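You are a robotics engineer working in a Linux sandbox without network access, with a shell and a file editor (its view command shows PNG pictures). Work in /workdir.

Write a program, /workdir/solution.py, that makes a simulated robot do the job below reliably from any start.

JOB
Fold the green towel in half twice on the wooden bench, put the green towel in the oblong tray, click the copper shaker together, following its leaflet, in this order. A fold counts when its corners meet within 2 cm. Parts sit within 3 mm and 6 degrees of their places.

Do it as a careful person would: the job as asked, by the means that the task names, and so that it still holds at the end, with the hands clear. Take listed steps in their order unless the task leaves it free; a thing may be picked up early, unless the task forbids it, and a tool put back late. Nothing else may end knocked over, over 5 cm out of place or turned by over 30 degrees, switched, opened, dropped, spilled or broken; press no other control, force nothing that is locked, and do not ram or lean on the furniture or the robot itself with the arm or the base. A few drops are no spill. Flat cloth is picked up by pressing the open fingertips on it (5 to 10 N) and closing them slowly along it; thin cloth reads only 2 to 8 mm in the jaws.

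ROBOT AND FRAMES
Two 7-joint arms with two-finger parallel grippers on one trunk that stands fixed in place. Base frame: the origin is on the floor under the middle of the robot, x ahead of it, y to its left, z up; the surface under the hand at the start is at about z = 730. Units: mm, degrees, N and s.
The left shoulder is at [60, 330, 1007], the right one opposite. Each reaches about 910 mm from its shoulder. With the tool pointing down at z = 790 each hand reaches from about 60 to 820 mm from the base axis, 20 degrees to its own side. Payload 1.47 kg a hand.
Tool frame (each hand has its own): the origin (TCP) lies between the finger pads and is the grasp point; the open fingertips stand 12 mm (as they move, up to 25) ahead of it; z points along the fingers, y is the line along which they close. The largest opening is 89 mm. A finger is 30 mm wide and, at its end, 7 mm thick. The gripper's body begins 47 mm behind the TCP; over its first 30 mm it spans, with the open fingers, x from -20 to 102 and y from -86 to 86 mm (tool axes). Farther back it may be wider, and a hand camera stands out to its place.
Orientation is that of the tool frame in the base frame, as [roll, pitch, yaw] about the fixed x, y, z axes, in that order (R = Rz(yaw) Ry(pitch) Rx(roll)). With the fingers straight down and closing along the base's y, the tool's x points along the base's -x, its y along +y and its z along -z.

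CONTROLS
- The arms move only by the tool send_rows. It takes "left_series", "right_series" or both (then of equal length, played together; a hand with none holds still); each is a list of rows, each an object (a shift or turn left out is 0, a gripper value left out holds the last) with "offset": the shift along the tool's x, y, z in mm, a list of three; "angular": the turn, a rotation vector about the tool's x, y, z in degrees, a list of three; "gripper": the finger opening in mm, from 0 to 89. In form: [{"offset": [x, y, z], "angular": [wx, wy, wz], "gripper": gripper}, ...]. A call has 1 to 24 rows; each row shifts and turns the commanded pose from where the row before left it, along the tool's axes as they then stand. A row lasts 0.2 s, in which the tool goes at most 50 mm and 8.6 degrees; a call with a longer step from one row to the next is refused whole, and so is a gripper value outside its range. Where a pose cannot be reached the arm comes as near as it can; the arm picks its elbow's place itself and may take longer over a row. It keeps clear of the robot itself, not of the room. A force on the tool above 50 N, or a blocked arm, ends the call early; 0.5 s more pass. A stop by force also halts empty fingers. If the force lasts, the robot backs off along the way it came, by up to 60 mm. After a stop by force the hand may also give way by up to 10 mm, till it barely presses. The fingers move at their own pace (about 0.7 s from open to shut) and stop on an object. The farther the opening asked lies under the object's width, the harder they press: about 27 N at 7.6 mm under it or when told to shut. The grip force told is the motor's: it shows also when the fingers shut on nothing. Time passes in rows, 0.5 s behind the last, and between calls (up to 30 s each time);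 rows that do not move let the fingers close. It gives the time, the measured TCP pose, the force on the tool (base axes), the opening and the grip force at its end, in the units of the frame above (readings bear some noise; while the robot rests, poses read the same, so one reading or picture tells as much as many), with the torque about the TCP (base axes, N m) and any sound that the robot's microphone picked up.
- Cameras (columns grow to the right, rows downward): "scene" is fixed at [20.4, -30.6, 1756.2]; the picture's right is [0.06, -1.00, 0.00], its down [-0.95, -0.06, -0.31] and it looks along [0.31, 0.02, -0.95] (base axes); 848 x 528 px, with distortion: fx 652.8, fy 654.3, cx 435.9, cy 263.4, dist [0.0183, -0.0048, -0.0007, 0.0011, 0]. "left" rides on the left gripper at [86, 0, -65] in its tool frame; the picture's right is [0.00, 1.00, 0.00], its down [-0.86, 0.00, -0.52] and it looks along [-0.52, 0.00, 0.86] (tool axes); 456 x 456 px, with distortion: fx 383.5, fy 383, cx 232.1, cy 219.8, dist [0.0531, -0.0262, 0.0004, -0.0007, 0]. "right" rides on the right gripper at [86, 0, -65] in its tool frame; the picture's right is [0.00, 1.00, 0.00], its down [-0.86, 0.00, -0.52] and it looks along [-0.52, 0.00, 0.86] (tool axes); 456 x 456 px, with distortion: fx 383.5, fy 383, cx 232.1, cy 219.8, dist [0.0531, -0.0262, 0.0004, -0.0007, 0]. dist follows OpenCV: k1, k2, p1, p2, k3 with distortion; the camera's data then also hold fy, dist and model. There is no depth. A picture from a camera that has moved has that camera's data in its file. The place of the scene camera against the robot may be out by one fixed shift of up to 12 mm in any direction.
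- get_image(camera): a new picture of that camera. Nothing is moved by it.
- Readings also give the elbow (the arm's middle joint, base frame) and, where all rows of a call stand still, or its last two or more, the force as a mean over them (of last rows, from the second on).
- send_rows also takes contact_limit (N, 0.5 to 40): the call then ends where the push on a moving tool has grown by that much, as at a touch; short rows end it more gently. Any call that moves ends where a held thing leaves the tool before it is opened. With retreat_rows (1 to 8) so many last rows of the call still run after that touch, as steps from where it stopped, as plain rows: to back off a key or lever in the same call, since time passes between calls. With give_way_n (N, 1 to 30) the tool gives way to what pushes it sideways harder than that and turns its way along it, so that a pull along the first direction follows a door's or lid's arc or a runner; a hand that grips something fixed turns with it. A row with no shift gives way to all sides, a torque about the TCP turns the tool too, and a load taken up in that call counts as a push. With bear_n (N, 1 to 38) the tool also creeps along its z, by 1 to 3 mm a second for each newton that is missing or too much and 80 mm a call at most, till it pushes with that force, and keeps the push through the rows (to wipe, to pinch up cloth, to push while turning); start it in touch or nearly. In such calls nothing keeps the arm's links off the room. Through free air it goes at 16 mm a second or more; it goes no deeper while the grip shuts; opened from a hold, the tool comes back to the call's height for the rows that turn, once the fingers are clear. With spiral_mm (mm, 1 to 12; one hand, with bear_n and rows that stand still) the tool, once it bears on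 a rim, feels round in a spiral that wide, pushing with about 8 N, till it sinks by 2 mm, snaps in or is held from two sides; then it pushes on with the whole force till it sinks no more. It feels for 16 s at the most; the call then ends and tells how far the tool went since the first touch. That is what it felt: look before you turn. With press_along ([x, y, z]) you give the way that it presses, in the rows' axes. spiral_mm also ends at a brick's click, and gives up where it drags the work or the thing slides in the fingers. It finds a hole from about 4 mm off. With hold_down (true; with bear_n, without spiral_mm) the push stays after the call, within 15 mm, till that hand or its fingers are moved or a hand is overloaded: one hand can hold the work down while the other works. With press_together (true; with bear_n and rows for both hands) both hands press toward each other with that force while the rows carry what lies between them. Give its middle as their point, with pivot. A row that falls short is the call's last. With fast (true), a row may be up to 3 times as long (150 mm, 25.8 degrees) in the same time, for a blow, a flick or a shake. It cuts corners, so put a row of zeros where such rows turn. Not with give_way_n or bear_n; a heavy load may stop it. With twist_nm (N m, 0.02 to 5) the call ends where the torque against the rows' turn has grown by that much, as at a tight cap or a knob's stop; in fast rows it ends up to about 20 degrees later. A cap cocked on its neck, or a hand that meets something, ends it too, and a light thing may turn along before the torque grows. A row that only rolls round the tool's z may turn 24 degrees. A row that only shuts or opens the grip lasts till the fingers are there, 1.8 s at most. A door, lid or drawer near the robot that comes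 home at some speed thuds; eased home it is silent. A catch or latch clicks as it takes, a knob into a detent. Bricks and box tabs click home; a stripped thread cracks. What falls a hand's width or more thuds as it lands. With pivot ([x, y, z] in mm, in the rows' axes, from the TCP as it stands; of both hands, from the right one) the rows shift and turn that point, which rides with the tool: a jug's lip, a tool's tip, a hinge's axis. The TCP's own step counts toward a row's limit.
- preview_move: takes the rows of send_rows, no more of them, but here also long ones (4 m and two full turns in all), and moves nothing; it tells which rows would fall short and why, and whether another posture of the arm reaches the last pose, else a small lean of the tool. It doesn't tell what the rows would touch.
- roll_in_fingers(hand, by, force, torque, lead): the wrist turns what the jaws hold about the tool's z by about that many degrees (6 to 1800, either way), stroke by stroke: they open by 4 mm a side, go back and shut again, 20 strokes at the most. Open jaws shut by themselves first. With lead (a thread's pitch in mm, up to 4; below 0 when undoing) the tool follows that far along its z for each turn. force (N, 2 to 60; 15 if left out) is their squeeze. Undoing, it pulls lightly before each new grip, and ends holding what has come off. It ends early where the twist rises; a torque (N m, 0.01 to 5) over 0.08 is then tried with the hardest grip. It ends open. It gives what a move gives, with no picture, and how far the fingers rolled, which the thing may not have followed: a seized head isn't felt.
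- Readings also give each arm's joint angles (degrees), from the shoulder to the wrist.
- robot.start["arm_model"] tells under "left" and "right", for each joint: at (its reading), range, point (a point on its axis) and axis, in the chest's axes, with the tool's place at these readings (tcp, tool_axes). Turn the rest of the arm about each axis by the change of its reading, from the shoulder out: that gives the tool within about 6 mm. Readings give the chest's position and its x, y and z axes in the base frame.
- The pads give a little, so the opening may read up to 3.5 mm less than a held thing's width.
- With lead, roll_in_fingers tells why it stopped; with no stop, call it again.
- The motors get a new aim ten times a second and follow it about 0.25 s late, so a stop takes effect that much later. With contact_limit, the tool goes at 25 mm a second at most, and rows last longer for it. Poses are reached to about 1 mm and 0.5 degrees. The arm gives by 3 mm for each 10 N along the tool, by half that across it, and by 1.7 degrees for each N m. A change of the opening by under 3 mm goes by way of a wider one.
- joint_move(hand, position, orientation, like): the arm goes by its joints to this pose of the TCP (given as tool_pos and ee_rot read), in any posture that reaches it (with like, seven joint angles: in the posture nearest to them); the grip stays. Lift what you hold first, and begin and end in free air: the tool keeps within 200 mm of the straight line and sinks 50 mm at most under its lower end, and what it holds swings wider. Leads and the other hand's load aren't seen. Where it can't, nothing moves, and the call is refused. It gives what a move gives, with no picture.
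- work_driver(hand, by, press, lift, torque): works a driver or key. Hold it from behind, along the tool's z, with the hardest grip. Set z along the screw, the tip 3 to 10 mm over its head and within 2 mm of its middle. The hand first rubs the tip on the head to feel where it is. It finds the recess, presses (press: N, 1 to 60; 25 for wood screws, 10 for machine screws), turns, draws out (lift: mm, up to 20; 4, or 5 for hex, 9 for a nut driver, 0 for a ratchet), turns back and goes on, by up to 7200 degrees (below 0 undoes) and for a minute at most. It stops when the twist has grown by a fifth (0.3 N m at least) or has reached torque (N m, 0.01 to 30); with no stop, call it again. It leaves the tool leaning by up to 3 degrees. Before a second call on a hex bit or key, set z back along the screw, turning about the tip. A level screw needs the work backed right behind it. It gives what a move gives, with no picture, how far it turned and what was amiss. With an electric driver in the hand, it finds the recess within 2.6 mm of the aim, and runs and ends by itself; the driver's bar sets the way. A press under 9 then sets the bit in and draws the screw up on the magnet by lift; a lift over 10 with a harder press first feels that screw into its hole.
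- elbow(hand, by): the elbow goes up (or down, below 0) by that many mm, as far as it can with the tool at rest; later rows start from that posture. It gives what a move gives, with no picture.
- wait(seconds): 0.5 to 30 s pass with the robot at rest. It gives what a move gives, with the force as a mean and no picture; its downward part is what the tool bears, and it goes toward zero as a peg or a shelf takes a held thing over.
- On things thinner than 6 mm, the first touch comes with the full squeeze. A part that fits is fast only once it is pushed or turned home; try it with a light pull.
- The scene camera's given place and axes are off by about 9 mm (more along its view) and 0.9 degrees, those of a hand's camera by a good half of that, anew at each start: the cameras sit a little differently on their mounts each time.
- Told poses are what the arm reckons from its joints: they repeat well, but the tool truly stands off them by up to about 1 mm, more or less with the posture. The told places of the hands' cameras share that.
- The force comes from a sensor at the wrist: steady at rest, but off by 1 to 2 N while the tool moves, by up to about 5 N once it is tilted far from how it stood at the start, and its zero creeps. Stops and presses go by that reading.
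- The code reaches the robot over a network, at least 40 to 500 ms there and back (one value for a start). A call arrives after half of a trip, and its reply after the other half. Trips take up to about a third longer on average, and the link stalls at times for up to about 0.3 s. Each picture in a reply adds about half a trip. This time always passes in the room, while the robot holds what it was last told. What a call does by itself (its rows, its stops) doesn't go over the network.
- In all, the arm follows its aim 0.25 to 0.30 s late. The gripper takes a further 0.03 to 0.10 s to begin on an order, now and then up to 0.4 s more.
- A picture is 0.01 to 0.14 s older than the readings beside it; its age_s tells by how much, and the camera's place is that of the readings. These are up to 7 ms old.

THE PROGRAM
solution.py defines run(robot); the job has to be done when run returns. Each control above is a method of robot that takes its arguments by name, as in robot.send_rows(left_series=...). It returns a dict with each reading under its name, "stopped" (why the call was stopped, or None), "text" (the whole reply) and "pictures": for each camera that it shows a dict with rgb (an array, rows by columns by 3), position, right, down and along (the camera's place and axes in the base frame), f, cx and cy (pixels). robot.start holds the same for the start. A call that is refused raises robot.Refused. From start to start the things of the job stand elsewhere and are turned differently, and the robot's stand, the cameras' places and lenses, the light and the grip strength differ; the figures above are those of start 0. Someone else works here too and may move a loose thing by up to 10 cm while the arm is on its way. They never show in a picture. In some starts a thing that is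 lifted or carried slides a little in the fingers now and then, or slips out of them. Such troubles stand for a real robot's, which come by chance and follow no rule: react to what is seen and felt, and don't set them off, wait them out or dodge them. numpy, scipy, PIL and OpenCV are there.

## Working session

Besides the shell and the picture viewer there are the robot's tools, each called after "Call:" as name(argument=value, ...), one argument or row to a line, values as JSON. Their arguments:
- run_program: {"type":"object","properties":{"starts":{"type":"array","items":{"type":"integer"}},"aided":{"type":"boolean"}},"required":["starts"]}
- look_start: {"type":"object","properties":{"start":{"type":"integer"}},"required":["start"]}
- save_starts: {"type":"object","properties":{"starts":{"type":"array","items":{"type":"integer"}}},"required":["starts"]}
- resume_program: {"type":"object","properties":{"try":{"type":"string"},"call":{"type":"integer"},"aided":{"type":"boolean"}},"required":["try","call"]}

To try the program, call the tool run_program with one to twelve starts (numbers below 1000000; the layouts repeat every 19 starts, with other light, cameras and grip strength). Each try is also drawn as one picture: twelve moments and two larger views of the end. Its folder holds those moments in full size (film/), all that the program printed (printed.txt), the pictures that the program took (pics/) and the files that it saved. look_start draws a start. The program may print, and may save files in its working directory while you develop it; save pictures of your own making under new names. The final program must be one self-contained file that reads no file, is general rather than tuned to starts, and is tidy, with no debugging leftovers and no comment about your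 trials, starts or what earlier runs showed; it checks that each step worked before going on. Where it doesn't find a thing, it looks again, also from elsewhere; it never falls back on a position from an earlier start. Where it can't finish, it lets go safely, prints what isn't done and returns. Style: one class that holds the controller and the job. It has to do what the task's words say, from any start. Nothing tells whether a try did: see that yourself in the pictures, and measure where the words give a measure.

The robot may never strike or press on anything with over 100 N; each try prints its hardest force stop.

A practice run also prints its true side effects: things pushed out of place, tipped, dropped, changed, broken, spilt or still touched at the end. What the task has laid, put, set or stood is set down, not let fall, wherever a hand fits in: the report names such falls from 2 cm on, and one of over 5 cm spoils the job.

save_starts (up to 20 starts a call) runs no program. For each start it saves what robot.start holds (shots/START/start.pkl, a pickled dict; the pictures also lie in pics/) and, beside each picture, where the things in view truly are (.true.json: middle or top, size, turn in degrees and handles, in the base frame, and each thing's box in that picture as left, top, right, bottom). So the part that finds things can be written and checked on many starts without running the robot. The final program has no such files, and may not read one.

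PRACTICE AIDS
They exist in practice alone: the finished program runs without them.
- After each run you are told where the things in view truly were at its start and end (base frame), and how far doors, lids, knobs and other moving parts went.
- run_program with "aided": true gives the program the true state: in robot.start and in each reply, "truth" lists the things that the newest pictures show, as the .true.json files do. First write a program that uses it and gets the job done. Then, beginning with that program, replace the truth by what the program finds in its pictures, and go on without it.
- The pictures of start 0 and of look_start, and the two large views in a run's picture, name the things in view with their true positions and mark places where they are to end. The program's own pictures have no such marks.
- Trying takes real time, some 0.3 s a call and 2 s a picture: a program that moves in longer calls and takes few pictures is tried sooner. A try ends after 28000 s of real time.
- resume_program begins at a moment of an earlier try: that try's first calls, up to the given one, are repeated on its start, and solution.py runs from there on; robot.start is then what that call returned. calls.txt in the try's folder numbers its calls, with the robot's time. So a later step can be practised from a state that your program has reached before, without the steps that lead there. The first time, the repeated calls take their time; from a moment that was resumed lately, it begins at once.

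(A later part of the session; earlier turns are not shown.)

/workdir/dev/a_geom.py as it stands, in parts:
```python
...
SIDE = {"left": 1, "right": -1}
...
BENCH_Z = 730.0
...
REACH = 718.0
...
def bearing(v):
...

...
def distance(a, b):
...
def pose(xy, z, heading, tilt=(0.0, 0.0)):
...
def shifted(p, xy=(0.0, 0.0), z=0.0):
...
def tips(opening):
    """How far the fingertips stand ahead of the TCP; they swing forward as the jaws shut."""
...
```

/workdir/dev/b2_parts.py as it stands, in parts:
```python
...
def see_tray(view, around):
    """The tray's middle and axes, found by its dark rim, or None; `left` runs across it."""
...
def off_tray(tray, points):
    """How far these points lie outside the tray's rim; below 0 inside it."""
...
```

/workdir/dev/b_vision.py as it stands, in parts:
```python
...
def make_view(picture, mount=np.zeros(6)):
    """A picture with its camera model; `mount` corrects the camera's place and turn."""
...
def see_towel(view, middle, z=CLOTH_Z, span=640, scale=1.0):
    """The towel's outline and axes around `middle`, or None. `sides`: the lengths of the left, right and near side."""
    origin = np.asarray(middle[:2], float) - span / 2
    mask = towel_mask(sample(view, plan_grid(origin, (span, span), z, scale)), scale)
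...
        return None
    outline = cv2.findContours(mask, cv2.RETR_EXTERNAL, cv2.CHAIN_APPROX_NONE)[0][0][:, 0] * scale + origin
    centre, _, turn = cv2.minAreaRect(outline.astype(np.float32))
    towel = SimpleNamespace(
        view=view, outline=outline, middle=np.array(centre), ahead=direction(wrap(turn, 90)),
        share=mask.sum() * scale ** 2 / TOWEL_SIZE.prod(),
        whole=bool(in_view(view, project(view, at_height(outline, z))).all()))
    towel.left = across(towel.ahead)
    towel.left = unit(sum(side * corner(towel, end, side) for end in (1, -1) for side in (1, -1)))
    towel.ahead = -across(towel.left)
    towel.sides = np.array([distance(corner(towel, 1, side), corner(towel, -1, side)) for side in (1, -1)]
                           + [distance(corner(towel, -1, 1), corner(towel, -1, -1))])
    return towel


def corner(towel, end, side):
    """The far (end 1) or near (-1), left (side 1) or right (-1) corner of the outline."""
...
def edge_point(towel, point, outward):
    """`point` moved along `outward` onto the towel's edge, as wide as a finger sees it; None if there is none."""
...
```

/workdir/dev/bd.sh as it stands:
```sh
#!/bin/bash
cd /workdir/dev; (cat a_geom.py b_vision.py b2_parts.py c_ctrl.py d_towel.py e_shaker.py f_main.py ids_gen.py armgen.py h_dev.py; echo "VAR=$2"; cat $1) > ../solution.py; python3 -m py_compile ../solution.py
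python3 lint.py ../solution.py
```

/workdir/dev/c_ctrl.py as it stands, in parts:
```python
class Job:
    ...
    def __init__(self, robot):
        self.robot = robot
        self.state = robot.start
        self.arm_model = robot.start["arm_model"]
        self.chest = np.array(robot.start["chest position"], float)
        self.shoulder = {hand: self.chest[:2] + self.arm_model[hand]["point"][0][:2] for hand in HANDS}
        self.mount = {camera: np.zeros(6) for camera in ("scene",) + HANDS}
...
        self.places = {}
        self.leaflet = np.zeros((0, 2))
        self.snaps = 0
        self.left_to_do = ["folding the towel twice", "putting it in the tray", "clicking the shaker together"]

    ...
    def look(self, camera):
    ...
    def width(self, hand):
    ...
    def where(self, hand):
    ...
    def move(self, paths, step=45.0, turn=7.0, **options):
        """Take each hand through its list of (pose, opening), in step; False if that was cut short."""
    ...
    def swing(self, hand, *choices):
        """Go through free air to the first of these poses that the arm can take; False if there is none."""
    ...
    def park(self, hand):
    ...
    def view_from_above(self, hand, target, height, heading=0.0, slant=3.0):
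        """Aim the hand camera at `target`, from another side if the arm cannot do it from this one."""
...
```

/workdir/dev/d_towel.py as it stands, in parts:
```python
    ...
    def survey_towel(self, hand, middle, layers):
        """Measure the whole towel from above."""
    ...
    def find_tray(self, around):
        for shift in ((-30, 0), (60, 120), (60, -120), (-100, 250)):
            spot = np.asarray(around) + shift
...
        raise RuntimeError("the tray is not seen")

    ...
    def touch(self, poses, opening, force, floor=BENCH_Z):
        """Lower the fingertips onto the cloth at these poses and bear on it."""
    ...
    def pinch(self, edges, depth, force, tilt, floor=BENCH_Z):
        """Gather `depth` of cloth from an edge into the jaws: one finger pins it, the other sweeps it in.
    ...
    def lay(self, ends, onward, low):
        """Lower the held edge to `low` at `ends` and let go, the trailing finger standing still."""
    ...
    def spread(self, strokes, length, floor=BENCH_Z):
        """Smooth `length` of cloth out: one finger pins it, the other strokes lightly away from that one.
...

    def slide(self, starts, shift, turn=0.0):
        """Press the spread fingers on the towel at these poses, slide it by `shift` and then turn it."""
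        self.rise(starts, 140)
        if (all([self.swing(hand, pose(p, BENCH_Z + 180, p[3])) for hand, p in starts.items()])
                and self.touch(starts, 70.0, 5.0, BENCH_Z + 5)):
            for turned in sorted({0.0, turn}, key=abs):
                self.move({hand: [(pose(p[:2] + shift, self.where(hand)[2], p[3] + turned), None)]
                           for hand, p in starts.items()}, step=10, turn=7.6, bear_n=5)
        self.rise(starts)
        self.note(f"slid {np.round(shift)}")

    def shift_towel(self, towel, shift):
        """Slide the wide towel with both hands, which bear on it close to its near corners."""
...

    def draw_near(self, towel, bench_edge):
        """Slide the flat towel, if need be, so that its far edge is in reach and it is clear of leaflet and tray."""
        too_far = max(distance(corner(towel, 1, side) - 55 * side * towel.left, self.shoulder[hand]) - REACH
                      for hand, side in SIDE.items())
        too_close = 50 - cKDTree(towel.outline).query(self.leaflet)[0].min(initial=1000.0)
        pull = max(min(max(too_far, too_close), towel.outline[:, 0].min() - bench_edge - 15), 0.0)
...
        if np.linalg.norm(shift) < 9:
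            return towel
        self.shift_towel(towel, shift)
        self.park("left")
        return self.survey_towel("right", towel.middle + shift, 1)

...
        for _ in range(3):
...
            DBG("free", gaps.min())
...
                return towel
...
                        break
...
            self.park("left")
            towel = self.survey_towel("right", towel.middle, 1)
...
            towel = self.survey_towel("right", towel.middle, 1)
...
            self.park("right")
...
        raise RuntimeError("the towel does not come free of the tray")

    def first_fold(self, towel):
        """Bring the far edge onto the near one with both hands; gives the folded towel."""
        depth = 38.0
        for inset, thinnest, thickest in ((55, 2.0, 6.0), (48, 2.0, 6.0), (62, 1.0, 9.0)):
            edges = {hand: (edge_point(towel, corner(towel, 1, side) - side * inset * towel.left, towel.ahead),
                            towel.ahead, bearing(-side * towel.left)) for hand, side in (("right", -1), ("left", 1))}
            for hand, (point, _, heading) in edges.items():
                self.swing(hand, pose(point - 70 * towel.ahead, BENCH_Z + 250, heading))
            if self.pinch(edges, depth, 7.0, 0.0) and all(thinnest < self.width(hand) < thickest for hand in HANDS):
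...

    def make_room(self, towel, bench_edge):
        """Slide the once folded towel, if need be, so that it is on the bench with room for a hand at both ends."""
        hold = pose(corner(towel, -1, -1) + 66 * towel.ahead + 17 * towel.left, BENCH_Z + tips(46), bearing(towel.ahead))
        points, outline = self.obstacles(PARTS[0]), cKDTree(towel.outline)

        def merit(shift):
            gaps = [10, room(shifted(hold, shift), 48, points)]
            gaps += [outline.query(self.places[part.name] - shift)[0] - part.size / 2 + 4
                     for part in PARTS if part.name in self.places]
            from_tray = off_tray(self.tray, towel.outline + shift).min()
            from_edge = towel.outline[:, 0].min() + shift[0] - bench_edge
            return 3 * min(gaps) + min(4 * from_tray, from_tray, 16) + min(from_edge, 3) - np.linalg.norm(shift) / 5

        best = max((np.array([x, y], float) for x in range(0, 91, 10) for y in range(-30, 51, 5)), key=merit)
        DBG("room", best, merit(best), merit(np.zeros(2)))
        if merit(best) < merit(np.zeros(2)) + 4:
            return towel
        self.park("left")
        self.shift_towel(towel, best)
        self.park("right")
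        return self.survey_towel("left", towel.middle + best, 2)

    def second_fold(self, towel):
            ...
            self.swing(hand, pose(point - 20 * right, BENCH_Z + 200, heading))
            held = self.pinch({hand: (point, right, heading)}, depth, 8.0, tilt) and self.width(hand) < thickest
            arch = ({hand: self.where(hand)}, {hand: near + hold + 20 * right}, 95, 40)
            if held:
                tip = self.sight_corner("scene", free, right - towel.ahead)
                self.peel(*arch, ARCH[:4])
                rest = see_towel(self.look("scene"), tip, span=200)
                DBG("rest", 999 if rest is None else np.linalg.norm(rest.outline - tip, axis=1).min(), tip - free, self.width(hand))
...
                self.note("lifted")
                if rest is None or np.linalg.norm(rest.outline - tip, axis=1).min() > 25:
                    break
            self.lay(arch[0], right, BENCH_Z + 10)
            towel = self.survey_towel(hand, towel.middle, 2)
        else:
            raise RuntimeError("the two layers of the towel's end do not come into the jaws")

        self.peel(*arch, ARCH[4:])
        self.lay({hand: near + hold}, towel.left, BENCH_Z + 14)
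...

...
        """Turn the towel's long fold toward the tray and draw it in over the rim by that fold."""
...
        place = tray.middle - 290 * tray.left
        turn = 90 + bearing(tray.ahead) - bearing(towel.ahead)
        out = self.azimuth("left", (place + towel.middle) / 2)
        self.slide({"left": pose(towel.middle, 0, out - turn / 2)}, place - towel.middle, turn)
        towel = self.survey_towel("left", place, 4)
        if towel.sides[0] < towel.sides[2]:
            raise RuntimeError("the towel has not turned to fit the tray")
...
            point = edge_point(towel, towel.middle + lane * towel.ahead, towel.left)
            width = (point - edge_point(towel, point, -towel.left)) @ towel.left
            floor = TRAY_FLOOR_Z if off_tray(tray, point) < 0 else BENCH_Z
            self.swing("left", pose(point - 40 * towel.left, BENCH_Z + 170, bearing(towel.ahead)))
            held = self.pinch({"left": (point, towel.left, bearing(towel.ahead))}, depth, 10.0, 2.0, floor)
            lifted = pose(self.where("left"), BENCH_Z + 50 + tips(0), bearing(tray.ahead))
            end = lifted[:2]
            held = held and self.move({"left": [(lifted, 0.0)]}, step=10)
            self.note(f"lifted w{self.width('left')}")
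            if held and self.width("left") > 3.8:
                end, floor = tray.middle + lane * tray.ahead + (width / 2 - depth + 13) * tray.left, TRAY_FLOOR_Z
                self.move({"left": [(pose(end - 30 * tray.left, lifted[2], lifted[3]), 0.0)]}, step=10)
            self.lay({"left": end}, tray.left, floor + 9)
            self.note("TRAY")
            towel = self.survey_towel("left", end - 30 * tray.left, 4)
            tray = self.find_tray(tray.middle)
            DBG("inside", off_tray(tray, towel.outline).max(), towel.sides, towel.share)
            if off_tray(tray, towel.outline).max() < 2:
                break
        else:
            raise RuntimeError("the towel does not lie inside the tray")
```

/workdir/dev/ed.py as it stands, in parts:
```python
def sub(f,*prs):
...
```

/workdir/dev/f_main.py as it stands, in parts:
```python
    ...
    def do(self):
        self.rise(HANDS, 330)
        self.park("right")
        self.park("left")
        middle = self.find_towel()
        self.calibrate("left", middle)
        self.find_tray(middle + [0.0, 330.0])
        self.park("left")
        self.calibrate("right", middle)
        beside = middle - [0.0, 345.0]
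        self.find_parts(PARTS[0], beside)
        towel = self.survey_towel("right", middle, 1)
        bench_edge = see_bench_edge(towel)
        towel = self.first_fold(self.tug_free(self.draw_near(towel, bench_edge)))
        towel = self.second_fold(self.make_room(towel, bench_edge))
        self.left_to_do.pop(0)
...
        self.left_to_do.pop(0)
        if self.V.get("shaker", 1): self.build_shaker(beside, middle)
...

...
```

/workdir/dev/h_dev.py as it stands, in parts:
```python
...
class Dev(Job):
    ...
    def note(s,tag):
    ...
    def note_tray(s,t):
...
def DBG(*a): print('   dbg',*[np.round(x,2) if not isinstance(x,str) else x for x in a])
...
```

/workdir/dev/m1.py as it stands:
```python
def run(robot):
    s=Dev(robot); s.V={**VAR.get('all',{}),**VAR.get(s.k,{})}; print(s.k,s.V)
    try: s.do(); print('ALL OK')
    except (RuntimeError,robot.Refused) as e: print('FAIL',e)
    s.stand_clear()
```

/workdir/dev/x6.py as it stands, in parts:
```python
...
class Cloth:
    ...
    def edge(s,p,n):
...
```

View /workdir/my/a.png

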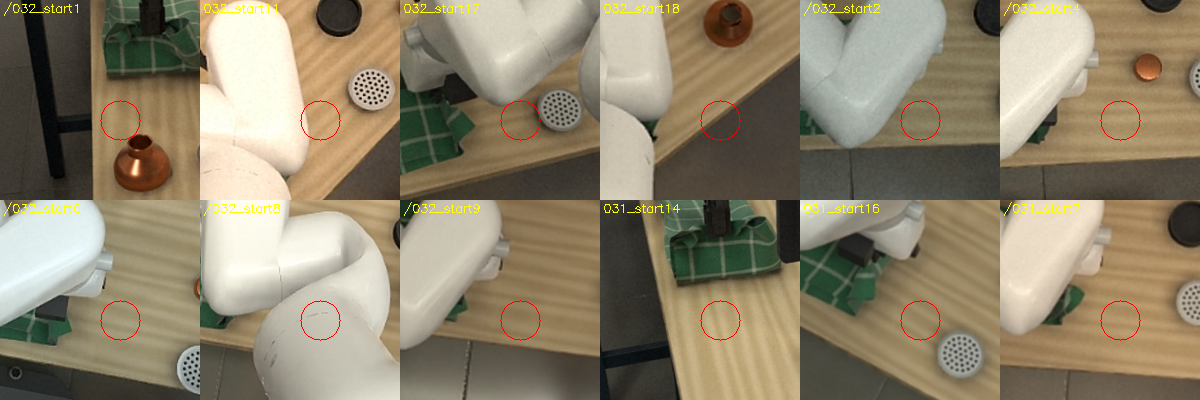

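```bash
cd /workdir/dev; python3 - <<'E'
import re
from ed import sub
s=open('d_towel.py').read()
a=s.index('    def pull_free'); b=s.index('    def first_fold')
s=s[:a]+'''    def draw_near(self, towel, bench_edge):
        """Slide the flat towel, if need be, so that its far edge is in reach and it is clear of leaflet and tray."""
        too_far = max(distance(corner(towel, 1, side) - 55 * side * towel.left, self.shoulder[hand]) - REACH
                      for hand, side in SIDE.items())
        too_close = 50 - cKDTree(towel.outline).query(self.leaflet)[0].min(initial=1000.0)
        pull = max(min(max(too_far, too_close), towel.outline[:, 0].min() - bench_edge - 15), 0.0)
        gap = off_tray(self.tray, towel.outline).min()
        shift = -pull * towel.ahead - (17 - gap if gap < 8 else 0.0) * self.tray.left
        DBG("pull", too_far, too_close, gap, shift)
        if np.linalg.norm(shift) < 9:
            return towel
        self.shift_towel(towel, shift)
        self.park("left")
        return self.survey_towel("right", towel.middle + shift, 1)

    def tug_free(self, towel):
        """If the towel's edge has stayed caught at the tray, hold the tray back and tug at the opposite edge."""
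        for _ in range(3):
            gaps = off_tray(self.tray, towel.outline)
            DBG("free", gaps.min())
            if gaps.min() > 6:
                return towel
            caught, away = towel.outline[np.argmin(gaps)], -self.tray.left
            point, heading = edge_point(towel, caught, away), bearing(self.tray.ahead)
            fence = pose(caught + 16 * away, BENCH_Z + 8 + tips(0), heading)
            self.swing("right", pose(point - 20 * away, BENCH_Z + 180, heading))
            self.swing("left", shifted(fence, z=150))
            self.move({"left": [(shifted(fence, z=up), 0.0) for up in (60, 20, 0)]}, step=25)
            if self.pinch({"right": (point, away, heading)}, 38.0, 7.0, 0.0):
                hold, hardest = shifted(self.where("right"), z=9), 0.0
                for gone in range(0, 80, 5):
                    moved = self.move({"right": [(shifted(hold, 0.45 * gone * away), 0.0)],
                                       "left": [(shifted(fence, -0.55 * gone * away), 0.0)]})
                    pull = -away @ self.state["right_force"][:2]
                    hardest = max(hardest, pull)
                    self.note(f"tug {gone} {pull:.1f}")
                    if not moved or pull < hardest / 3 - 1 or pull > 38:
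                        break
            self.lay({"right": self.where("right")}, away, BENCH_Z + 8)
            self.park("left")
            towel = self.survey_towel("right", towel.middle, 1)
            self.spread({"right": (edge_point(towel, caught, away) - 4 * away, away, heading)}, 84)
            towel = self.survey_towel("right", towel.middle, 1)
            self.note("freed")
            self.park("right")
            self.find_tray(self.tray.middle)
        raise RuntimeError("the towel does not come free of the tray")

'''+s[b:]
a=s.index('        for inset, lane in self.V.get("iron"'); s=s[:a]
open('d_towel.py','w').write(s)
sub('d_towel.py',
'''    def slide(self, starts, shift, turn=0.0, force=5.0, still=None):
        """Press the spread fingers down at these poses; all but the `still` hand slide by `shift`, then turn."""
''','''    def slide(self, starts, shift, turn=0.0):
        """Press the spread fingers on the towel at these poses, slide it by `shift` and then turn it."""
''',
'''self.touch(starts, 70.0, force, BENCH_Z + 5)''','''self.touch(starts, 70.0, 5.0, BENCH_Z + 5)''',
''' * (hand != still)''','',
'''turn=7.6, bear_n=force)''','''turn=7.6, bear_n=5)''',
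'''            tray = see_tray(make_view(self.view_from_above("left", spot, 450), self.mount["left"]), spot)
            if tray:
                self.note_tray(tray)
                return tray
''','''            self.tray = see_tray(make_view(self.view_from_above("left", spot, 450), self.mount["left"]), spot)
            if self.tray:
                self.note_tray(self.tray)
                return self.tray
''',
'def make_room(self, towel, tray, bench_edge)','def make_room(self, towel, bench_edge)',
'from_tray = off_tray(tray,','from_tray = off_tray(self.tray,',
'''def lay_in_tray(self, towel, tray):''','''def lay_in_tray(self, towel):''',
'''        tray = self.find_tray(tray.middle)
        place''','''        tray = self.find_tray(self.tray.middle)
        place''',
'''for depth, lane, thickest in self.V.get("T3", ()) + ((52, 0, 9.0), (60, 10, 9.0), (66, -10, 9.0), (58, 0, 14), (66, 5, 14)):''',
'''for depth, lane in self.V.get("T3", ()) + ((66, 0), (70, 10), (58, -10), (66, 0)):''',
'''held = held and self.width("left") < thickest and self.move''','''held = held and self.move''',
'''                self.note("lifted")
''','''                own = see_towel(self.look(hand), free, span=200)
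                DBG("rest", 999 if own is None else np.linalg.norm(own.outline - free, axis=1).min())
                self.note("lifted")
''')
sub('b_vision.py','if mask.sum() * scale ** 2 < 2500:','if mask.mean() < 1 / 150:')
sub('c_ctrl.py','        self.places = {}\n','        self.tray = None\n        self.places = {}\n')
sub('f_main.py','        tray = self.find_tray(','        self.find_tray(','self.draw_near(self.pull_free(towel, tray), bench_edge)','self.tug_free(self.draw_near(towel, bench_edge))','self.make_room(towel, tray, bench_edge)','self.make_room(towel, bench_edge)','self.lay_in_tray(towel, tray)','self.lay_in_tray(towel)')
E
./bd.sh m1.py "{'all':dict(shaker=0)}"; python3 mock.py 10 031; grep -E 'free|FAIL' /tmp/mock/log.txt | cut -c1-50 | grep -v '^#'; python3 mock.py 6 032; grep -E 'FAIL|OK' /tmp/mock/log.txt | cut -c1-60
```

```text
mock calls 164
   dbg free -1.66
  towel freed NL [307, 310, 734] FL-NL [296, 3, -3
   dbg free -4.86
  towel freed NL [307, 310, 734] FL-NL [296, 3, -3
   dbg free -4.76
  towel freed NL [307, 310, 734] FL-NL [296, 3, -3
FAIL the towel does not come free of the tray
mock calls 109
ALL OK
```

```bash
cd /workdir/dev; ./bd.sh m1.py "{7:dict(tip=dict(cap=2)),16:dict(tip=dict(dome=1)),3:dict(tip=dict(tin=1)),0:dict(tip=dict(tin=1)),5:dict(tip=dict(cap=1)),12:dict(drop=dict(tin=0,cap=0)),13:dict(drop=dict(dome=0,strainer=0))}"; python3 mock.py 16 031;  python3 mock.py 7 031; grep -E 'FAIL|OK' /tmp/mock/log.txt | cut -c1-60
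```

```text
mock calls 91
mock calls 202
FAIL the boot and the tin are not both seen
```

Call:
run_program(
  starts=[10,3,12,13,0,5,7,16],
  aided=true,
)

```text
start 10: the program ran to its end; ended at 191 s after 96 calls; force stops 0; side effects: none; picture: runs/035_start10/film.png
truly, at the start (base frame, mm): green towel middle [451.0, 96.0, 731.0], its own corners [[603.0, 313.0, 731.0], [307.0, 310.0, 734.0], [302.0, -111.0, 731.0], [602.0, -110.0, 732.0]], 100% lying open; wooden bench top [549.0, -201.0, 730.0], turned 90.0 degrees; tray top [432.0, 408.0, 734.0], turned -91.0 degrees; shaker boot middle [479.0, -192.0, 739.0], turned -111.0 degrees; shaker tin middle [436.0, -315.0, 774.0], turned -77.0 degrees; strainer middle [346.0, -190.0, 737.0], turned 67.0 degrees; shaker dome middle [568.0, -259.0, 751.0], turned -180.0 degrees; shaker cap middle [281.0, -282.0, 739.0], turned -101.0 degrees; blue box inner wall middle [428.0, -401.0, 731.0], turned to 0.0 degrees (shut 90.0, open 0.0); blue box wall top middle [428.0, -428.0, 731.0], turned to -0.0 degrees (shut 90.0, open 0.0); blue box front wall middle [428.0, -455.0, 731.0], turned to -0.0 degrees (shut 90.0, open 0.0); blue box right front ear middle [313.0, -454.0, 731.0], turned to -0.0 degrees (shut 90.0, open 0.0); shaker leaflet middle [752.0, -120.0, 863.0], turned -90.0 degrees; brandy middle [612.0, -380.0, 739.0], turned -90.0 degrees; blue box left front ear middle [544.0, -454.0, 731.0], turned to -0.0 degrees (shut 90.0, open 0.0); oblong tray middle [432.0, 408.0, 740.0], turned -91.0 degrees
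truly, at the end (base frame, mm): green towel middle [421.0, 25.0, 733.0], its own corners [[369.0, 245.0, 740.0], [363.0, 239.0, 731.0], [361.0, -170.0, 731.0], [353.0, -130.0, 754.0]], 50% lying open; wooden bench top [549.0, -201.0, 730.0], turned 90.0 degrees; tray top [420.0, 457.0, 734.0], turned -82.0 degrees; shaker boot middle [479.0, -192.0, 739.0], turned -111.0 degrees; shaker tin middle [436.0, -315.0, 774.0], turned -77.0 degrees; strainer middle [346.0, -190.0, 737.0], turned 67.0 degrees; shaker dome middle [568.0, -259.0, 751.0], turned -180.0 degrees; shaker cap middle [281.0, -282.0, 739.0], turned -101.0 degrees; blue box right front ear middle [313.0, -454.0, 731.0], turned to -0.0 degrees (shut 90.0, open 0.0); blue box right side middle [313.0, -566.0, 731.0], turned to 0.0 degrees (shut 90.0, open 0.0); oblong tray middle [420.0, 457.0, 740.0], turned -82.0 degrees; blue box front wall middle [428.0, -455.0, 731.0], turned to -0.0 degrees (shut 90.0, open 0.0); blue box wall top middle [428.0, -428.0, 731.0], turned to -0.0 degrees (shut 90.0, open 0.0); blue box inner wall middle [428.0, -401.0, 731.0], turned to 0.0 degrees (shut 90.0, open 0.0); ring handle middle [405.0, 630.0, 760.0], turned 90.0 degrees; blue box middle [428.0, -566.0, 731.0], turned -180.0 degrees
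truly, parts that move: blue box inner wall turns from 90 (shut) to 0 (open) degrees: 0 at the start, 0 to 0 on the way, 0 at the end; blue box wall top turns from 90 (shut) to 0 (open) degrees: -0 at the start, -0 to -0 on the way, -0 at the end; blue box front wall turns from 90 (shut) to 0 (open) degrees: -0 at the start, -0 to -0 on the way, -0 at the end; blue box right front ear turns from 90 (shut) to 0 (open) degrees: -0 at the start, -0 to -0 on the way, -0 at the end; blue box left front ear turns from 90 (shut) to 0 (open) degrees: -0 at the start, -0 to -0 on the way, -0 at the end; blue box right side turns from 90 (shut) to 0 (open) degrees: 0 at the start, 0 to 0 on the way, 0 at the end; blue box right back ear turns from 90 (shut) to 0 (open) degrees: 0 at the start, 0 to 0 on the way, 0 at the end; blue box back wall turns from 90 (shut) to 0 (open) degrees: -0 at the start, -0 to -0 on the way, -0 at the end

start 3: the program ran to its end; ended at 505 s after 271 calls; force stops 0; side effects: none; picture: runs/035_start3/film.png
truly, at the start (base frame, mm): green towel middle [616.0, -54.0, 731.0], its own corners [[773.0, 161.0, 731.0], [473.0, 163.0, 731.0], [466.0, -259.0, 731.0], [765.0, -261.0, 732.0]], 100% lying open; wooden bench top [699.0, -351.0, 730.0], turned 90.0 degrees; tray top [644.0, 276.0, 734.0], turned -91.0 degrees; shaker boot middle [609.0, -368.0, 739.0], turned -37.0 degrees; shaker tin middle [680.0, -458.0, 774.0], turned 104.0 degrees; strainer middle [471.0, -418.0, 737.0], turned 136.0 degrees; shaker dome middle [703.0, -371.0, 751.0], turned 80.0 degrees; shaker cap middle [550.0, -462.0, 739.0], turned 114.0 degrees; blue box right front ear middle [463.0, -604.0, 731.0], turned to -0.0 degrees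 (shut 90.0, open 0.0); blue box inner wall middle [578.0, -551.0, 731.0], turned to 0.0 degrees (shut 90.0, open 0.0); blue box wall top middle [578.0, -578.0, 731.0], turned to -0.0 degrees (shut 90.0, open 0.0)
truly, at the end (base frame, mm): green towel middle [646.0, 275.0, 743.0], its own corners [[539.0, 217.0, 737.0], [542.0, 217.0, 735.0], [544.0, 218.0, 744.0], [538.0, 215.0, 738.0]], 24% lying open; wooden bench top [699.0, -351.0, 730.0], turned 90.0 degrees; tray top [644.0, 276.0, 734.0], turned -91.0 degrees; shaker boot middle [612.0, -368.0, 739.0], turned -37.0 degrees; shaker tin middle [613.0, -368.0, 778.0], turned -81.0 degrees; shaker dome middle [613.0, -368.0, 833.0], turned 80.0 degrees; shaker cap middle [613.0, -368.0, 853.0], turned 114.0 degrees; blue box right front ear middle [463.0, -604.0, 731.0], turned to -0.0 degrees (shut 90.0, open 0.0); ring handle middle [555.0, 480.0, 760.0], turned 90.0 degrees; cover ring middle [555.0, 555.0, 736.0], turned 90.0 degrees; blue box inner wall middle [578.0, -551.0, 731.0], turned to 0.0 degrees (shut 90.0, open 0.0); blue box right side middle [463.0, -716.0, 731.0], turned to 0.0 degrees (shut 90.0, open 0.0); blue box wall top middle [578.0, -578.0, 731.0], turned to -0.0 degrees (shut 90.0, open 0.0); blue box front wall middle [578.0, -605.0, 731.0], turned to -0.0 degrees (shut 90.0, open 0.0)
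truly, parts that move: blue box right front ear turns from 90 (shut) to 0 (open) degrees: -0 at the start, -0 to -0 on the way, -0 at the end; blue box inner wall turns from 90 (shut) to 0 (open) degrees: 0 at the start, 0 to 0 on the way, 0 at the end; blue box wall top turns from 90 (shut) to 0 (open) degrees: -0 at the start, -0 to -0 on the way, -0 at the end; blue box front wall turns from 90 (shut) to 0 (open) degrees: -0 at the start, -0 to -0 on the way, -0 at the end; blue box right side turns from 90 (shut) to 0 (open) degrees: 0 at the start, 0 to 0 on the way, 0 at the end; blue box left front ear turns from 90 (shut) to 0 (open) degrees: -0 at the start, -0 to -0 on the way, -0 at the end; blue box left side turns from 90 (shut) to 0 (open) degrees: 0 at the start, 0 to 0 on the way, 0 at the end

start 12: the program ran to its end; ended at 835 s after 380 calls; force stops 0; side effects: none; picture: runs/035_start12/film.png
truly, at the start (base frame, mm): green towel middle [628.0, -33.0, 731.0], its own corners [[782.0, 183.0, 731.0], [483.0, 182.0, 731.0], [481.0, -240.0, 731.0], [780.0, -237.0, 737.0]], 100% lying open; wooden bench top [699.0, -301.0, 730.0], turned 90.0 degrees; shaker boot middle [593.0, -330.0, 739.0], turned -48.0 degrees; shaker tin middle [471.0, -272.0, 774.0], turned -22.0 degrees; strainer middle [492.0, -374.0, 737.0], turned 16.0 degrees; shaker dome middle [708.0, -354.0, 751.0], turned 151.0 degrees; shaker cap middle [629.0, -421.0, 739.0], turned -102.0 degrees; blue box right front ear middle [463.0, -554.0, 731.0], turned to -0.0 degrees (shut 90.0, open 0.0); blue box inner wall middle [578.0, -501.0, 731.0], turned to 0.0 degrees (shut 90.0, open 0.0); blue box wall top middle [578.0, -528.0, 731.0],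 turned to -0.0 degrees (shut 90.0, open 0.0); blue box front wall middle [578.0, -555.0, 731.0], turned to -0.0 degrees (shut 90.0, open 0.0); oblong tray middle [627.0, 312.0, 740.0], turned -92.0 degrees
truly, at the end (base frame, mm): green towel middle [628.0, 309.0, 742.0], its own corners [[522.0, 246.0, 737.0], [524.0, 247.0, 735.0], [528.0, 254.0, 742.0], [523.0, 248.0, 738.0]], 24% lying open; wooden bench top [699.0, -301.0, 730.0], turned 90.0 degrees; tray top [627.0, 312.0, 734.0], turned -92.0 degrees; shaker boot middle [598.0, -326.0, 739.0], turned -52.0 degrees; shaker tin middle [599.0, -326.0, 778.0], turned 45.0 degrees; shaker dome middle [599.0, -326.0, 833.0], turned 151.0 degrees; shaker cap middle [599.0, -326.0, 853.0], turned 126.0 degrees; blue box right front ear middle [463.0, -554.0, 731.0], turned to -0.0 degrees (shut 90.0, open 0.0); ring handle middle [555.0, 530.0, 760.0], turned 90.0 degrees; blue box right side middle [463.0, -666.0, 731.0], turned to 0.0 degrees (shut 90.0, open 0.0); blue box inner wall middle [578.0, -501.0, 731.0], turned to 0.0 degrees (shut 90.0, open 0.0); cover ring middle [555.0, 605.0, 736.0], turned 90.0 degrees; blue box wall top middle [578.0, -528.0, 731.0], turned to -0.0 degrees (shut 90.0, open 0.0); blue box front wall middle [578.0, -555.0, 731.0], turned to -0.0 degrees (shut 90.0, open 0.0)
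truly, parts that move: blue box right front ear turns from 90 (shut) to 0 (open) degrees: -0 at the start, -0 to -0 on the way, -0 at the end; blue box inner wall turns from 90 (shut) to 0 (open) degrees: 0 at the start, 0 to 0 on the way, 0 at the end; blue box wall top turns from 90 (shut) to 0 (open) degrees: -0 at the start, -0 to -0 on the way, -0 at the end; blue box front wall turns from 90 (shut) to 0 (open) degrees: -0 at the start, -0 to -0 on the way, -0 at the end; blue box right side turns from 90 (shut) to 0 (open) degrees: 0 at the start, 0 to 0 on the way, 0 at the end; blue box left front ear turns from 90 (shut) to 0 (open) degrees: -0 at the start, -0 to -0 on the way, -0 at the end; blue box left side turns from 90 (shut) to 0 (open) degrees: 0 at the start, 0 to 0 on the way, 0 at the end

start 13: the program ran to its end; ended at 523 s after 305 calls; force stops 0; side effects: none; picture: runs/035_start13/film.png
truly, at the start (base frame, mm): green towel middle [610.0, -12.0, 731.0], its own corners [[770.0, 201.0, 731.0], [470.0, 207.0, 731.0], [457.0, -215.0, 731.0], [757.0, -221.0, 732.0]], 100% lying open; wooden bench top [699.0, -301.0, 730.0], turned 90.0 degrees; tray top [557.0, 325.0, 734.0], turned -92.0 degrees; shaker boot middle [616.0, -306.0, 739.0], turned -133.0 degrees; shaker tin middle [642.0, -427.0, 774.0], turned -113.0 degrees; strainer middle [518.0, -366.0, 737.0], turned -82.0 degrees; shaker dome middle [738.0, -314.0, 751.0], turned 172.0 degrees; shaker cap middle [448.0, -403.0, 739.0], turned 95.0 degrees; blue box inner wall middle [578.0, -501.0, 731.0], turned to 0.0 degrees (shut 90.0, open 0.0); blue box right front ear middle [463.0, -554.0, 731.0], turned to -0.0 degrees (shut 90.0, open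 0.0); blue box wall top middle [578.0, -528.0, 731.0], turned to -0.0 degrees (shut 90.0, open 0.0); blue box front wall middle [578.0, -555.0, 731.0], turned to -0.0 degrees (shut 90.0, open 0.0); blue box right side middle [463.0, -666.0, 731.0], turned to 0.0 degrees (shut 90.0, open 0.0)
truly, at the end (base frame, mm): green towel middle [557.0, 311.0, 742.0], its own corners [[460.0, 234.0, 749.0], [463.0, 229.0, 754.0], [466.0, 254.0, 744.0], [463.0, 250.0, 741.0]], 26% lying open; wooden bench top [699.0, -301.0, 730.0], turned 90.0 degrees; tray top [557.0, 325.0, 734.0], turned -92.0 degrees; shaker boot middle [619.0, -306.0, 739.0], turned -133.0 degrees; shaker tin middle [619.0, -306.0, 778.0], turned -94.0 degrees; shaker dome middle [619.0, -306.0, 833.0], turned 174.0 degrees; shaker cap middle [619.0, -306.0, 853.0], turned 96.0 degrees; blue box right front ear middle [463.0, -554.0, 731.0], turned to -0.0 degrees (shut 90.0, open 0.0); ring handle middle [555.0, 530.0, 760.0], turned 90.0 degrees; blue box right side middle [463.0, -666.0, 731.0], turned to 0.0 degrees (shut 90.0, open 0.0); blue box inner wall middle [578.0, -501.0, 731.0], turned to 0.0 degrees (shut 90.0, open 0.0); blue box wall top middle [578.0, -528.0, 731.0], turned to -0.0 degrees (shut 90.0, open 0.0); cover ring middle [555.0, 605.0, 736.0], turned 90.0 degrees; blue box front wall middle [578.0, -555.0, 731.0], turned to -0.0 degrees (shut 90.0, open 0.0); oblong tray middle [557.0, 325.0, 740.0], turned -92.0 degrees
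truly, parts that move: blue box inner wall turns from 90 (shut) to 0 (open) degrees: 0 at the start, 0 to 0 on the way, 0 at the end; blue box right front ear turns from 90 (shut) to 0 (open) degrees: -0 at the start, -0 to -0 on the way, -0 at the end; blue box wall top turns from 90 (shut) to 0 (open) degrees: -0 at the start, -0 to -0 on the way, -0 at the end; blue box front wall turns from 90 (shut) to 0 (open) degrees: -0 at the start, -0 to -0 on the way, -0 at the end; blue box right side turns from 90 (shut) to 0 (open) degrees: 0 at the start, 0 to 0 on the way, 0 at the end; blue box left front ear turns from 90 (shut) to 0 (open) degrees: -0 at the start, -0 to -0 on the way, -0 at the end; blue box left side turns from 90 (shut) to 0 (open) degrees: 0 at the start, 0 to 0 on the way, 0 at the end

start 0: the program ran to its end; ended at 429 s after 225 calls; force stops 0; side effects: none; picture: runs/035_start0/film.png
truly, at the start (base frame, mm): green towel middle [405.0, 29.0, 731.0], its own corners [[563.0, 244.0, 731.0], [262.0, 247.0, 731.0], [254.0, -176.0, 731.0], [554.0, -179.0, 732.0]], 100% lying open; wooden bench top [499.0, -251.0, 730.0], turned 90.0 degrees; tray top [375.0, 375.0, 734.0], turned -90.0 degrees; shaker boot middle [414.0, -257.0, 739.0], turned 8.0 degrees; shaker tin middle [443.0, -345.0, 774.0], turned -84.0 degrees; strainer middle [294.0, -267.0, 737.0], turned 77.0 degrees; shaker dome middle [514.0, -225.0, 751.0], turned 74.0 degrees; shaker cap middle [264.0, -369.0, 739.0], turned -141.0 degrees; brandy middle [562.0, -430.0, 739.0], turned -90.0 degrees; blue box left front ear middle [494.0, -504.0, 731.0], turned to -0.0 degrees (shut 90.0, open 0.0); blue box inner wall middle [378.0, -451.0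, 731.0], turned to 0.0 degrees (shut 90.0, open 0.0); curacao middle [562.0, -535.0, 739.0], turned -90.0 degrees; blue box wall top middle [378.0, -478.0, 731.0], turned to -0.0 degrees (shut 90.0, open 0.0); blue box front wall middle [378.0, -505.0, 731.0], turned to -0.0 degrees (shut 90.0, open 0.0); blue box left side middle [494.0, -616.0, 731.0], turned to 0.0 degrees (shut 90.0, open 0.0); shaker leaflet middle [702.0, -170.0, 863.0], turned -90.0 degrees
truly, at the end (base frame, mm): green towel middle [381.0, 372.0, 742.0], its own corners [[274.0, 312.0, 737.0], [278.0, 316.0, 735.0], [273.0, 325.0, 744.0], [269.0, 319.0, 738.0]], 23% lying open; wooden bench top [499.0, -251.0, 730.0], turned 90.0 degrees; tray top [375.0, 375.0, 734.0], turned -90.0 degrees; shaker boot middle [417.0, -256.0, 739.0], turned 8.0 degrees; shaker tin middle [418.0, -255.0, 778.0], turned -85.0 degrees; shaker dome middle [418.0, -255.0, 833.0], turned 74.0 degrees; shaker cap middle [418.0, -255.0, 853.0], turned -141.0 degrees; ring handle middle [355.0, 580.0, 760.0], turned 90.0 degrees; blue box right front ear middle [263.0, -504.0, 731.0], turned to -0.0 degrees (shut 90.0, open 0.0); blue box wall top middle [378.0, -478.0, 731.0], turned to -0.0 degrees (shut 90.0, open 0.0); blue box inner wall middle [378.0, -451.0, 731.0], turned to 0.0 degrees (shut 90.0, open 0.0); blue box front wall middle [378.0, -505.0, 731.0], turned to -0.0 degrees (shut 90.0, open 0.0); oblong tray middle [375.0, 375.0, 740.0], turned -90.0 degrees; green shot cup middle [440.0, 580.0, 758.0], turned 90.0 degrees; blue box right side middle [263.0, -616.0, 731.0], turned to 0.0 degrees (shut 90.0, open 0.0); blue box middle [378.0, -616.0, 731.0], turned -180.0 degrees
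truly, parts that move: blue box left front ear turns from 90 (shut) to 0 (open) degrees: -0 at the start, -0 to -0 on the way, -0 at the end; blue box inner wall turns from 90 (shut) to 0 (open) degrees: 0 at the start, 0 to 0 on the way, 0 at the end; blue box wall top turns from 90 (shut) to 0 (open) degrees: -0 at the start, -0 to -0 on the way, -0 at the end; blue box front wall turns from 90 (shut) to 0 (open) degrees: -0 at the start, -0 to -0 on the way, -0 at the end; blue box left side turns from 90 (shut) to 0 (open) degrees: 0 at the start, 0 to 0 on the way, 0 at the end; blue box right front ear turns from 90 (shut) to 0 (open) degrees: -0 at the start, -0 to -0 on the way, -0 at the end; blue box right side turns from 90 (shut) to 0 (open) degrees: 0 at the start, 0 to 0 on the way, 0 at the end

start 5: the program ran to its end; ended at 570 s after 272 calls; force stops 0; side effects: none; picture: runs/035_start5/film.png
truly, at the start (base frame, mm): green towel middle [517.0, 37.0, 731.0], its own corners [[670.0, 255.0, 731.0], [370.0, 252.0, 731.0], [370.0, -171.0, 731.0], [670.0, -168.0, 732.0]], 100% lying open; wooden bench top [599.0, -251.0, 730.0], turned 90.0 degrees; tray top [504.0, 363.0, 734.0], turned -89.0 degrees; shaker boot middle [503.0, -258.0, 739.0], turned 57.0 degrees; shaker tin middle [540.0, -371.0, 774.0], turned 102.0 degrees; strainer middle [405.0, -259.0, 737.0], turned -152.0 degrees; shaker dome middle [603.0, -280.0, 751.0], turned 75.0 degrees; shaker cap middle [369.0, -358.0, 739.0], turned -136.0 degrees; blue box inner wall middle [478.0, -451.0, 731.0], turned to 0.0 degrees (shut 90.0, open 0.0); blue box wall top middle [478.0, -478.0, 731.0], turned to -0.0 degrees (shut 90.0, open 0.0); blue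 box right front ear middle [363.0, -504.0, 731.0], turned to -0.0 degrees (shut 90.0, open 0.0); blue box front wall middle [478.0, -505.0, 731.0], turned to -0.0 degrees (shut 90.0, open 0.0); blue box left front ear middle [594.0, -504.0, 731.0], turned to -0.0 degrees (shut 90.0, open 0.0); blue box right side middle [363.0, -616.0, 731.0], turned to 0.0 degrees (shut 90.0, open 0.0); blue box middle [478.0, -616.0, 731.0], turned -180.0 degrees; brandy middle [662.0, -429.0, 739.0], turned -90.0 degrees
truly, at the end (base frame, mm): green towel middle [512.0, 363.0, 742.0], its own corners [[412.0, 298.0, 736.0], [416.0, 294.0, 735.0], [408.0, 302.0, 740.0], [403.0, 302.0, 738.0]], 24% lying open; wooden bench top [599.0, -251.0, 730.0], turned 90.0 degrees; tray top [504.0, 365.0, 734.0], turned -90.0 degrees; shaker boot middle [505.0, -257.0, 739.0], turned 56.0 degrees; shaker tin middle [506.0, -256.0, 778.0], turned 103.0 degrees; shaker dome middle [506.0, -256.0, 833.0], turned 75.0 degrees; shaker cap middle [506.0, -256.0, 853.0], turned 12.0 degrees; blue box right front ear middle [363.0, -504.0, 731.0], turned to -0.0 degrees (shut 90.0, open 0.0); ring handle middle [455.0, 580.0, 760.0], turned 90.0 degrees; blue box right side middle [363.0, -616.0, 731.0], turned to 0.0 degrees (shut 90.0, open 0.0); blue box wall top middle [478.0, -478.0, 731.0], turned to -0.0 degrees (shut 90.0, open 0.0); blue box inner wall middle [478.0, -451.0, 731.0], turned to 0.0 degrees (shut 90.0, open 0.0); blue box front wall middle [478.0, -505.0, 731.0], turned to -0.0 degrees (shut 90.0, open 0.0); oblong tray middle [504.0, 365.0, 740.0], turned -90.0 degrees; blue box middle [478.0, -616.0, 731.0], turned -180.0 degrees; green shot cup middle [540.0, 580.0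, 758.0], turned 90.0 degrees
truly, parts that move: blue box inner wall turns from 90 (shut) to 0 (open) degrees: 0 at the start, 0 to 0 on the way, 0 at the end; blue box wall top turns from 90 (shut) to 0 (open) degrees: -0 at the start, -0 to -0 on the way, -0 at the end; blue box right front ear turns from 90 (shut) to 0 (open) degrees: -0 at the start, -0 to -0 on the way, -0 at the end; blue box front wall turns from 90 (shut) to 0 (open) degrees: -0 at the start, -0 to -0 on the way, -0 at the end; blue box left front ear turns from 90 (shut) to 0 (open) degrees: -0 at the start, -0 to -0 on the way, -0 at the end; blue box right side turns from 90 (shut) to 0 (open) degrees: 0 at the start, 0 to 0 on the way, 0 at the end; blue box left side turns from 90 (shut) to 0 (open) degrees: 0 at the start, 0 to 0 on the way, 0 at the end

start 7: the program ran to its end; ended at 616 s after 291 calls; force stops 0; side effects: none; picture: runs/035_start7/film.png
truly, at the start (base frame, mm): green towel middle [520.0, 128.0, 731.0], its own corners [[692.0, 332.0, 731.0], [393.0, 355.0, 731.0], [356.0, -66.0, 731.0], [654.0, -89.0, 732.0]], 100% lying open; wooden bench top [599.0, -151.0, 730.0], turned 90.0 degrees; shaker boot middle [495.0, -143.0, 739.0], turned -98.0 degrees; shaker tin middle [571.0, -295.0, 774.0], turned -179.0 degrees; strainer middle [394.0, -156.0, 737.0], turned -144.0 degrees; shaker dome middle [632.0, -202.0, 751.0], turned 68.0 degrees; shaker cap middle [486.0, -279.0, 739.0], turned -117.0 degrees; blue box inner wall middle [478.0, -351.0, 731.0], turned to 0.0 degrees (shut 90.0, open 0.0); blue box wall top middle [478.0, -378.0, 731.0], turned to -0.0 degrees (shut 90.0, open 0.0); blue box front wall middle [478.0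, -405.0, 731.0], turned to -0.0 degrees (shut 90.0, open 0.0); blue box right front ear middle [363.0, -404.0, 731.0], turned to -0.0 degrees (shut 90.0, open 0.0); shaker leaflet middle [802.0, -70.0, 863.0], turned -90.0 degrees; blue box left front ear middle [594.0, -404.0, 731.0], turned to -0.0 degrees (shut 90.0, open 0.0); brandy middle [662.0, -329.0, 739.0], turned -90.0 degrees; oblong tray middle [474.0, 460.0, 740.0], turned -91.0 degrees; blue box middle [478.0, -516.0, 731.0], turned -180.0 degrees
truly, at the end (base frame, mm): green towel middle [473.0, 463.0, 742.0], its own corners [[367.0, 406.0, 737.0], [374.0, 405.0, 735.0], [366.0, 414.0, 744.0], [361.0, 409.0, 738.0]], 24% lying open; wooden bench top [599.0, -151.0, 730.0], turned 90.0 degrees; tray top [474.0, 464.0, 734.0], turned -92.0 degrees; shaker boot middle [499.0, -141.0, 739.0], turned -98.0 degrees; shaker tin middle [500.0, -141.0, 778.0], turned -178.0 degrees; shaker dome middle [500.0, -141.0, 833.0], turned 68.0 degrees; shaker cap middle [500.0, -141.0, 853.0], turned -13.0 degrees; blue box right side middle [363.0, -516.0, 731.0], turned to 0.0 degrees (shut 90.0, open 0.0); blue box right front ear middle [363.0, -404.0, 731.0], turned to -0.0 degrees (shut 90.0, open 0.0); blue box right back ear middle [363.0, -626.0, 731.0], turned to 0.0 degrees (shut 90.0, open 0.0); oblong tray middle [474.0, 464.0, 740.0], turned -92.0 degrees; blue box middle [478.0, -516.0, 731.0], turned -180.0 degrees; blue box front wall middle [478.0, -405.0, 731.0], turned to -0.0 degrees (shut 90.0, open 0.0); blue box wall top middle [478.0, -378.0, 731.0], turned to -0.0 degrees (shut 90.0, open 0.0); blue box inner wall middle [478.0, -351.0, 731.0], turned to 0.0 degrees (shut 90.0, open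 0.0); ring handle middle [455.0, 680.0, 760.0], turned 90.0 degrees
truly, parts that move: blue box inner wall turns from 90 (shut) to 0 (open) degrees: 0 at the start, 0 to 0 on the way, 0 at the end; blue box wall top turns from 90 (shut) to 0 (open) degrees: -0 at the start, -0 to -0 on the way, -0 at the end; blue box front wall turns from 90 (shut) to 0 (open) degrees: -0 at the start, -0 to -0 on the way, -0 at the end; blue box right front ear turns from 90 (shut) to 0 (open) degrees: -0 at the start, -0 to -0 on the way, -0 at the end; blue box left front ear turns from 90 (shut) to 0 (open) degrees: -0 at the start, -0 to -0 on the way, -0 at the end; blue box right side turns from 90 (shut) to 0 (open) degrees: 0 at the start, 0 to 0 on the way, 0 at the end; blue box right back ear turns from 90 (shut) to 0 (open) degrees: 0 at the start, 0 to 0 on the way, 0 at the end; blue box back wall turns from 90 (shut) to 0 (open) degrees: -0 at the start, -0 to -0 on the way, -0 at the end

start 16: the program ran to its end; ended at 724 s after 332 calls; force stops 0; side effects: none; picture: runs/035_start16/film.png
truly, at the start (base frame, mm): green towel middle [505.0, 129.0, 731.0], its own corners [[662.0, 344.0, 731.0], [362.0, 347.0, 731.0], [354.0, -76.0, 731.0], [654.0, -79.0, 732.0]], 100% lying open; wooden bench top [599.0, -151.0, 730.0], turned 90.0 degrees; shaker boot middle [472.0, -175.0, 739.0], turned 39.0 degrees; shaker tin middle [456.0, -278.0, 774.0], turned 164.0 degrees; strainer middle [360.0, -131.0, 737.0], turned -27.0 degrees; shaker dome middle [626.0, -163.0, 751.0], turned 150.0 degrees; shaker cap middle [634.0, -247.0, 739.0], turned -128.0 degrees; brandy middle [662.0, -329.0, 739.0], turned -90.0 degrees; blue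 box left front ear middle [594.0, -404.0, 731.0], turned to -0.0 degrees (shut 90.0, open 0.0); blue box inner wall middle [478.0, -351.0, 731.0], turned to 0.0 degrees (shut 90.0, open 0.0); blue box wall top middle [478.0, -378.0, 731.0], turned to -0.0 degrees (shut 90.0, open 0.0); curacao middle [662.0, -434.0, 739.0], turned -90.0 degrees; blue box front wall middle [478.0, -405.0, 731.0], turned to -0.0 degrees (shut 90.0, open 0.0); shaker leaflet middle [799.0, -35.0, 863.0], turned -90.0 degrees; blue box left side middle [594.0, -516.0, 731.0], turned to 0.0 degrees (shut 90.0, open 0.0); blue box right front ear middle [363.0, -404.0, 731.0], turned to -0.0 degrees (shut 90.0, open 0.0)
truly, at the end (base frame, mm): green towel middle [554.0, 452.0, 742.0], its own corners [[449.0, 386.0, 736.0], [455.0, 386.0, 735.0], [463.0, 383.0, 743.0], [455.0, 381.0, 740.0]], 24% lying open; wooden bench top [599.0, -151.0, 730.0], turned 90.0 degrees; tray top [550.0, 451.0, 734.0], turned -90.0 degrees; shaker boot middle [474.0, -174.0, 739.0], turned 40.0 degrees; shaker tin middle [475.0, -173.0, 778.0], turned 164.0 degrees; shaker dome middle [475.0, -173.0, 833.0], turned 150.0 degrees; shaker cap middle [475.0, -173.0, 853.0], turned -128.0 degrees; blue box right side middle [363.0, -516.0, 731.0], turned to 0.0 degrees (shut 90.0, open 0.0); blue box right front ear middle [363.0, -404.0, 731.0], turned to -0.0 degrees (shut 90.0, open 0.0); blue box right back ear middle [363.0, -626.0, 731.0], turned to 0.0 degrees (shut 90.0, open 0.0); blue box middle [478.0, -516.0, 731.0], turned -180.0 degrees; blue box front wall middle [478.0, -405.0, 731.0], turned to -0.0 degrees (shut 90.0, open 0.0); blue box wall top middle [478.0, -378.0, 731.0], turned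 to -0.0 degrees (shut 90.0, open 0.0); blue box inner wall middle [478.0, -351.0, 731.0], turned to 0.0 degrees (shut 90.0, open 0.0); ring handle middle [455.0, 680.0, 760.0], turned 90.0 degrees; blue box back wall middle [478.0, -627.0, 731.0], turned to -0.0 degrees (shut 90.0, open 0.0)
truly, parts that move: blue box left front ear turns from 90 (shut) to 0 (open) degrees: -0 at the start, -0 to -0 on the way, -0 at the end; blue box inner wall turns from 90 (shut) to 0 (open) degrees: 0 at the start, 0 to 0 on the way, 0 at the end; blue box wall top turns from 90 (shut) to 0 (open) degrees: -0 at the start, -0 to -0 on the way, -0 at the end; blue box front wall turns from 90 (shut) to 0 (open) degrees: -0 at the start, -0 to -0 on the way, -0 at the end; blue box left side turns from 90 (shut) to 0 (open) degrees: 0 at the start, 0 to 0 on the way, 0 at the end; blue box right front ear turns from 90 (shut) to 0 (open) degrees: -0 at the start, -0 to -0 on the way, -0 at the end; blue box right side turns from 90 (shut) to 0 (open) degrees: 0 at the start, 0 to 0 on the way, 0 at the end; blue box right back ear turns from 90 (shut) to 0 (open) degrees: 0 at the start, 0 to 0 on the way, 0 at the end
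```

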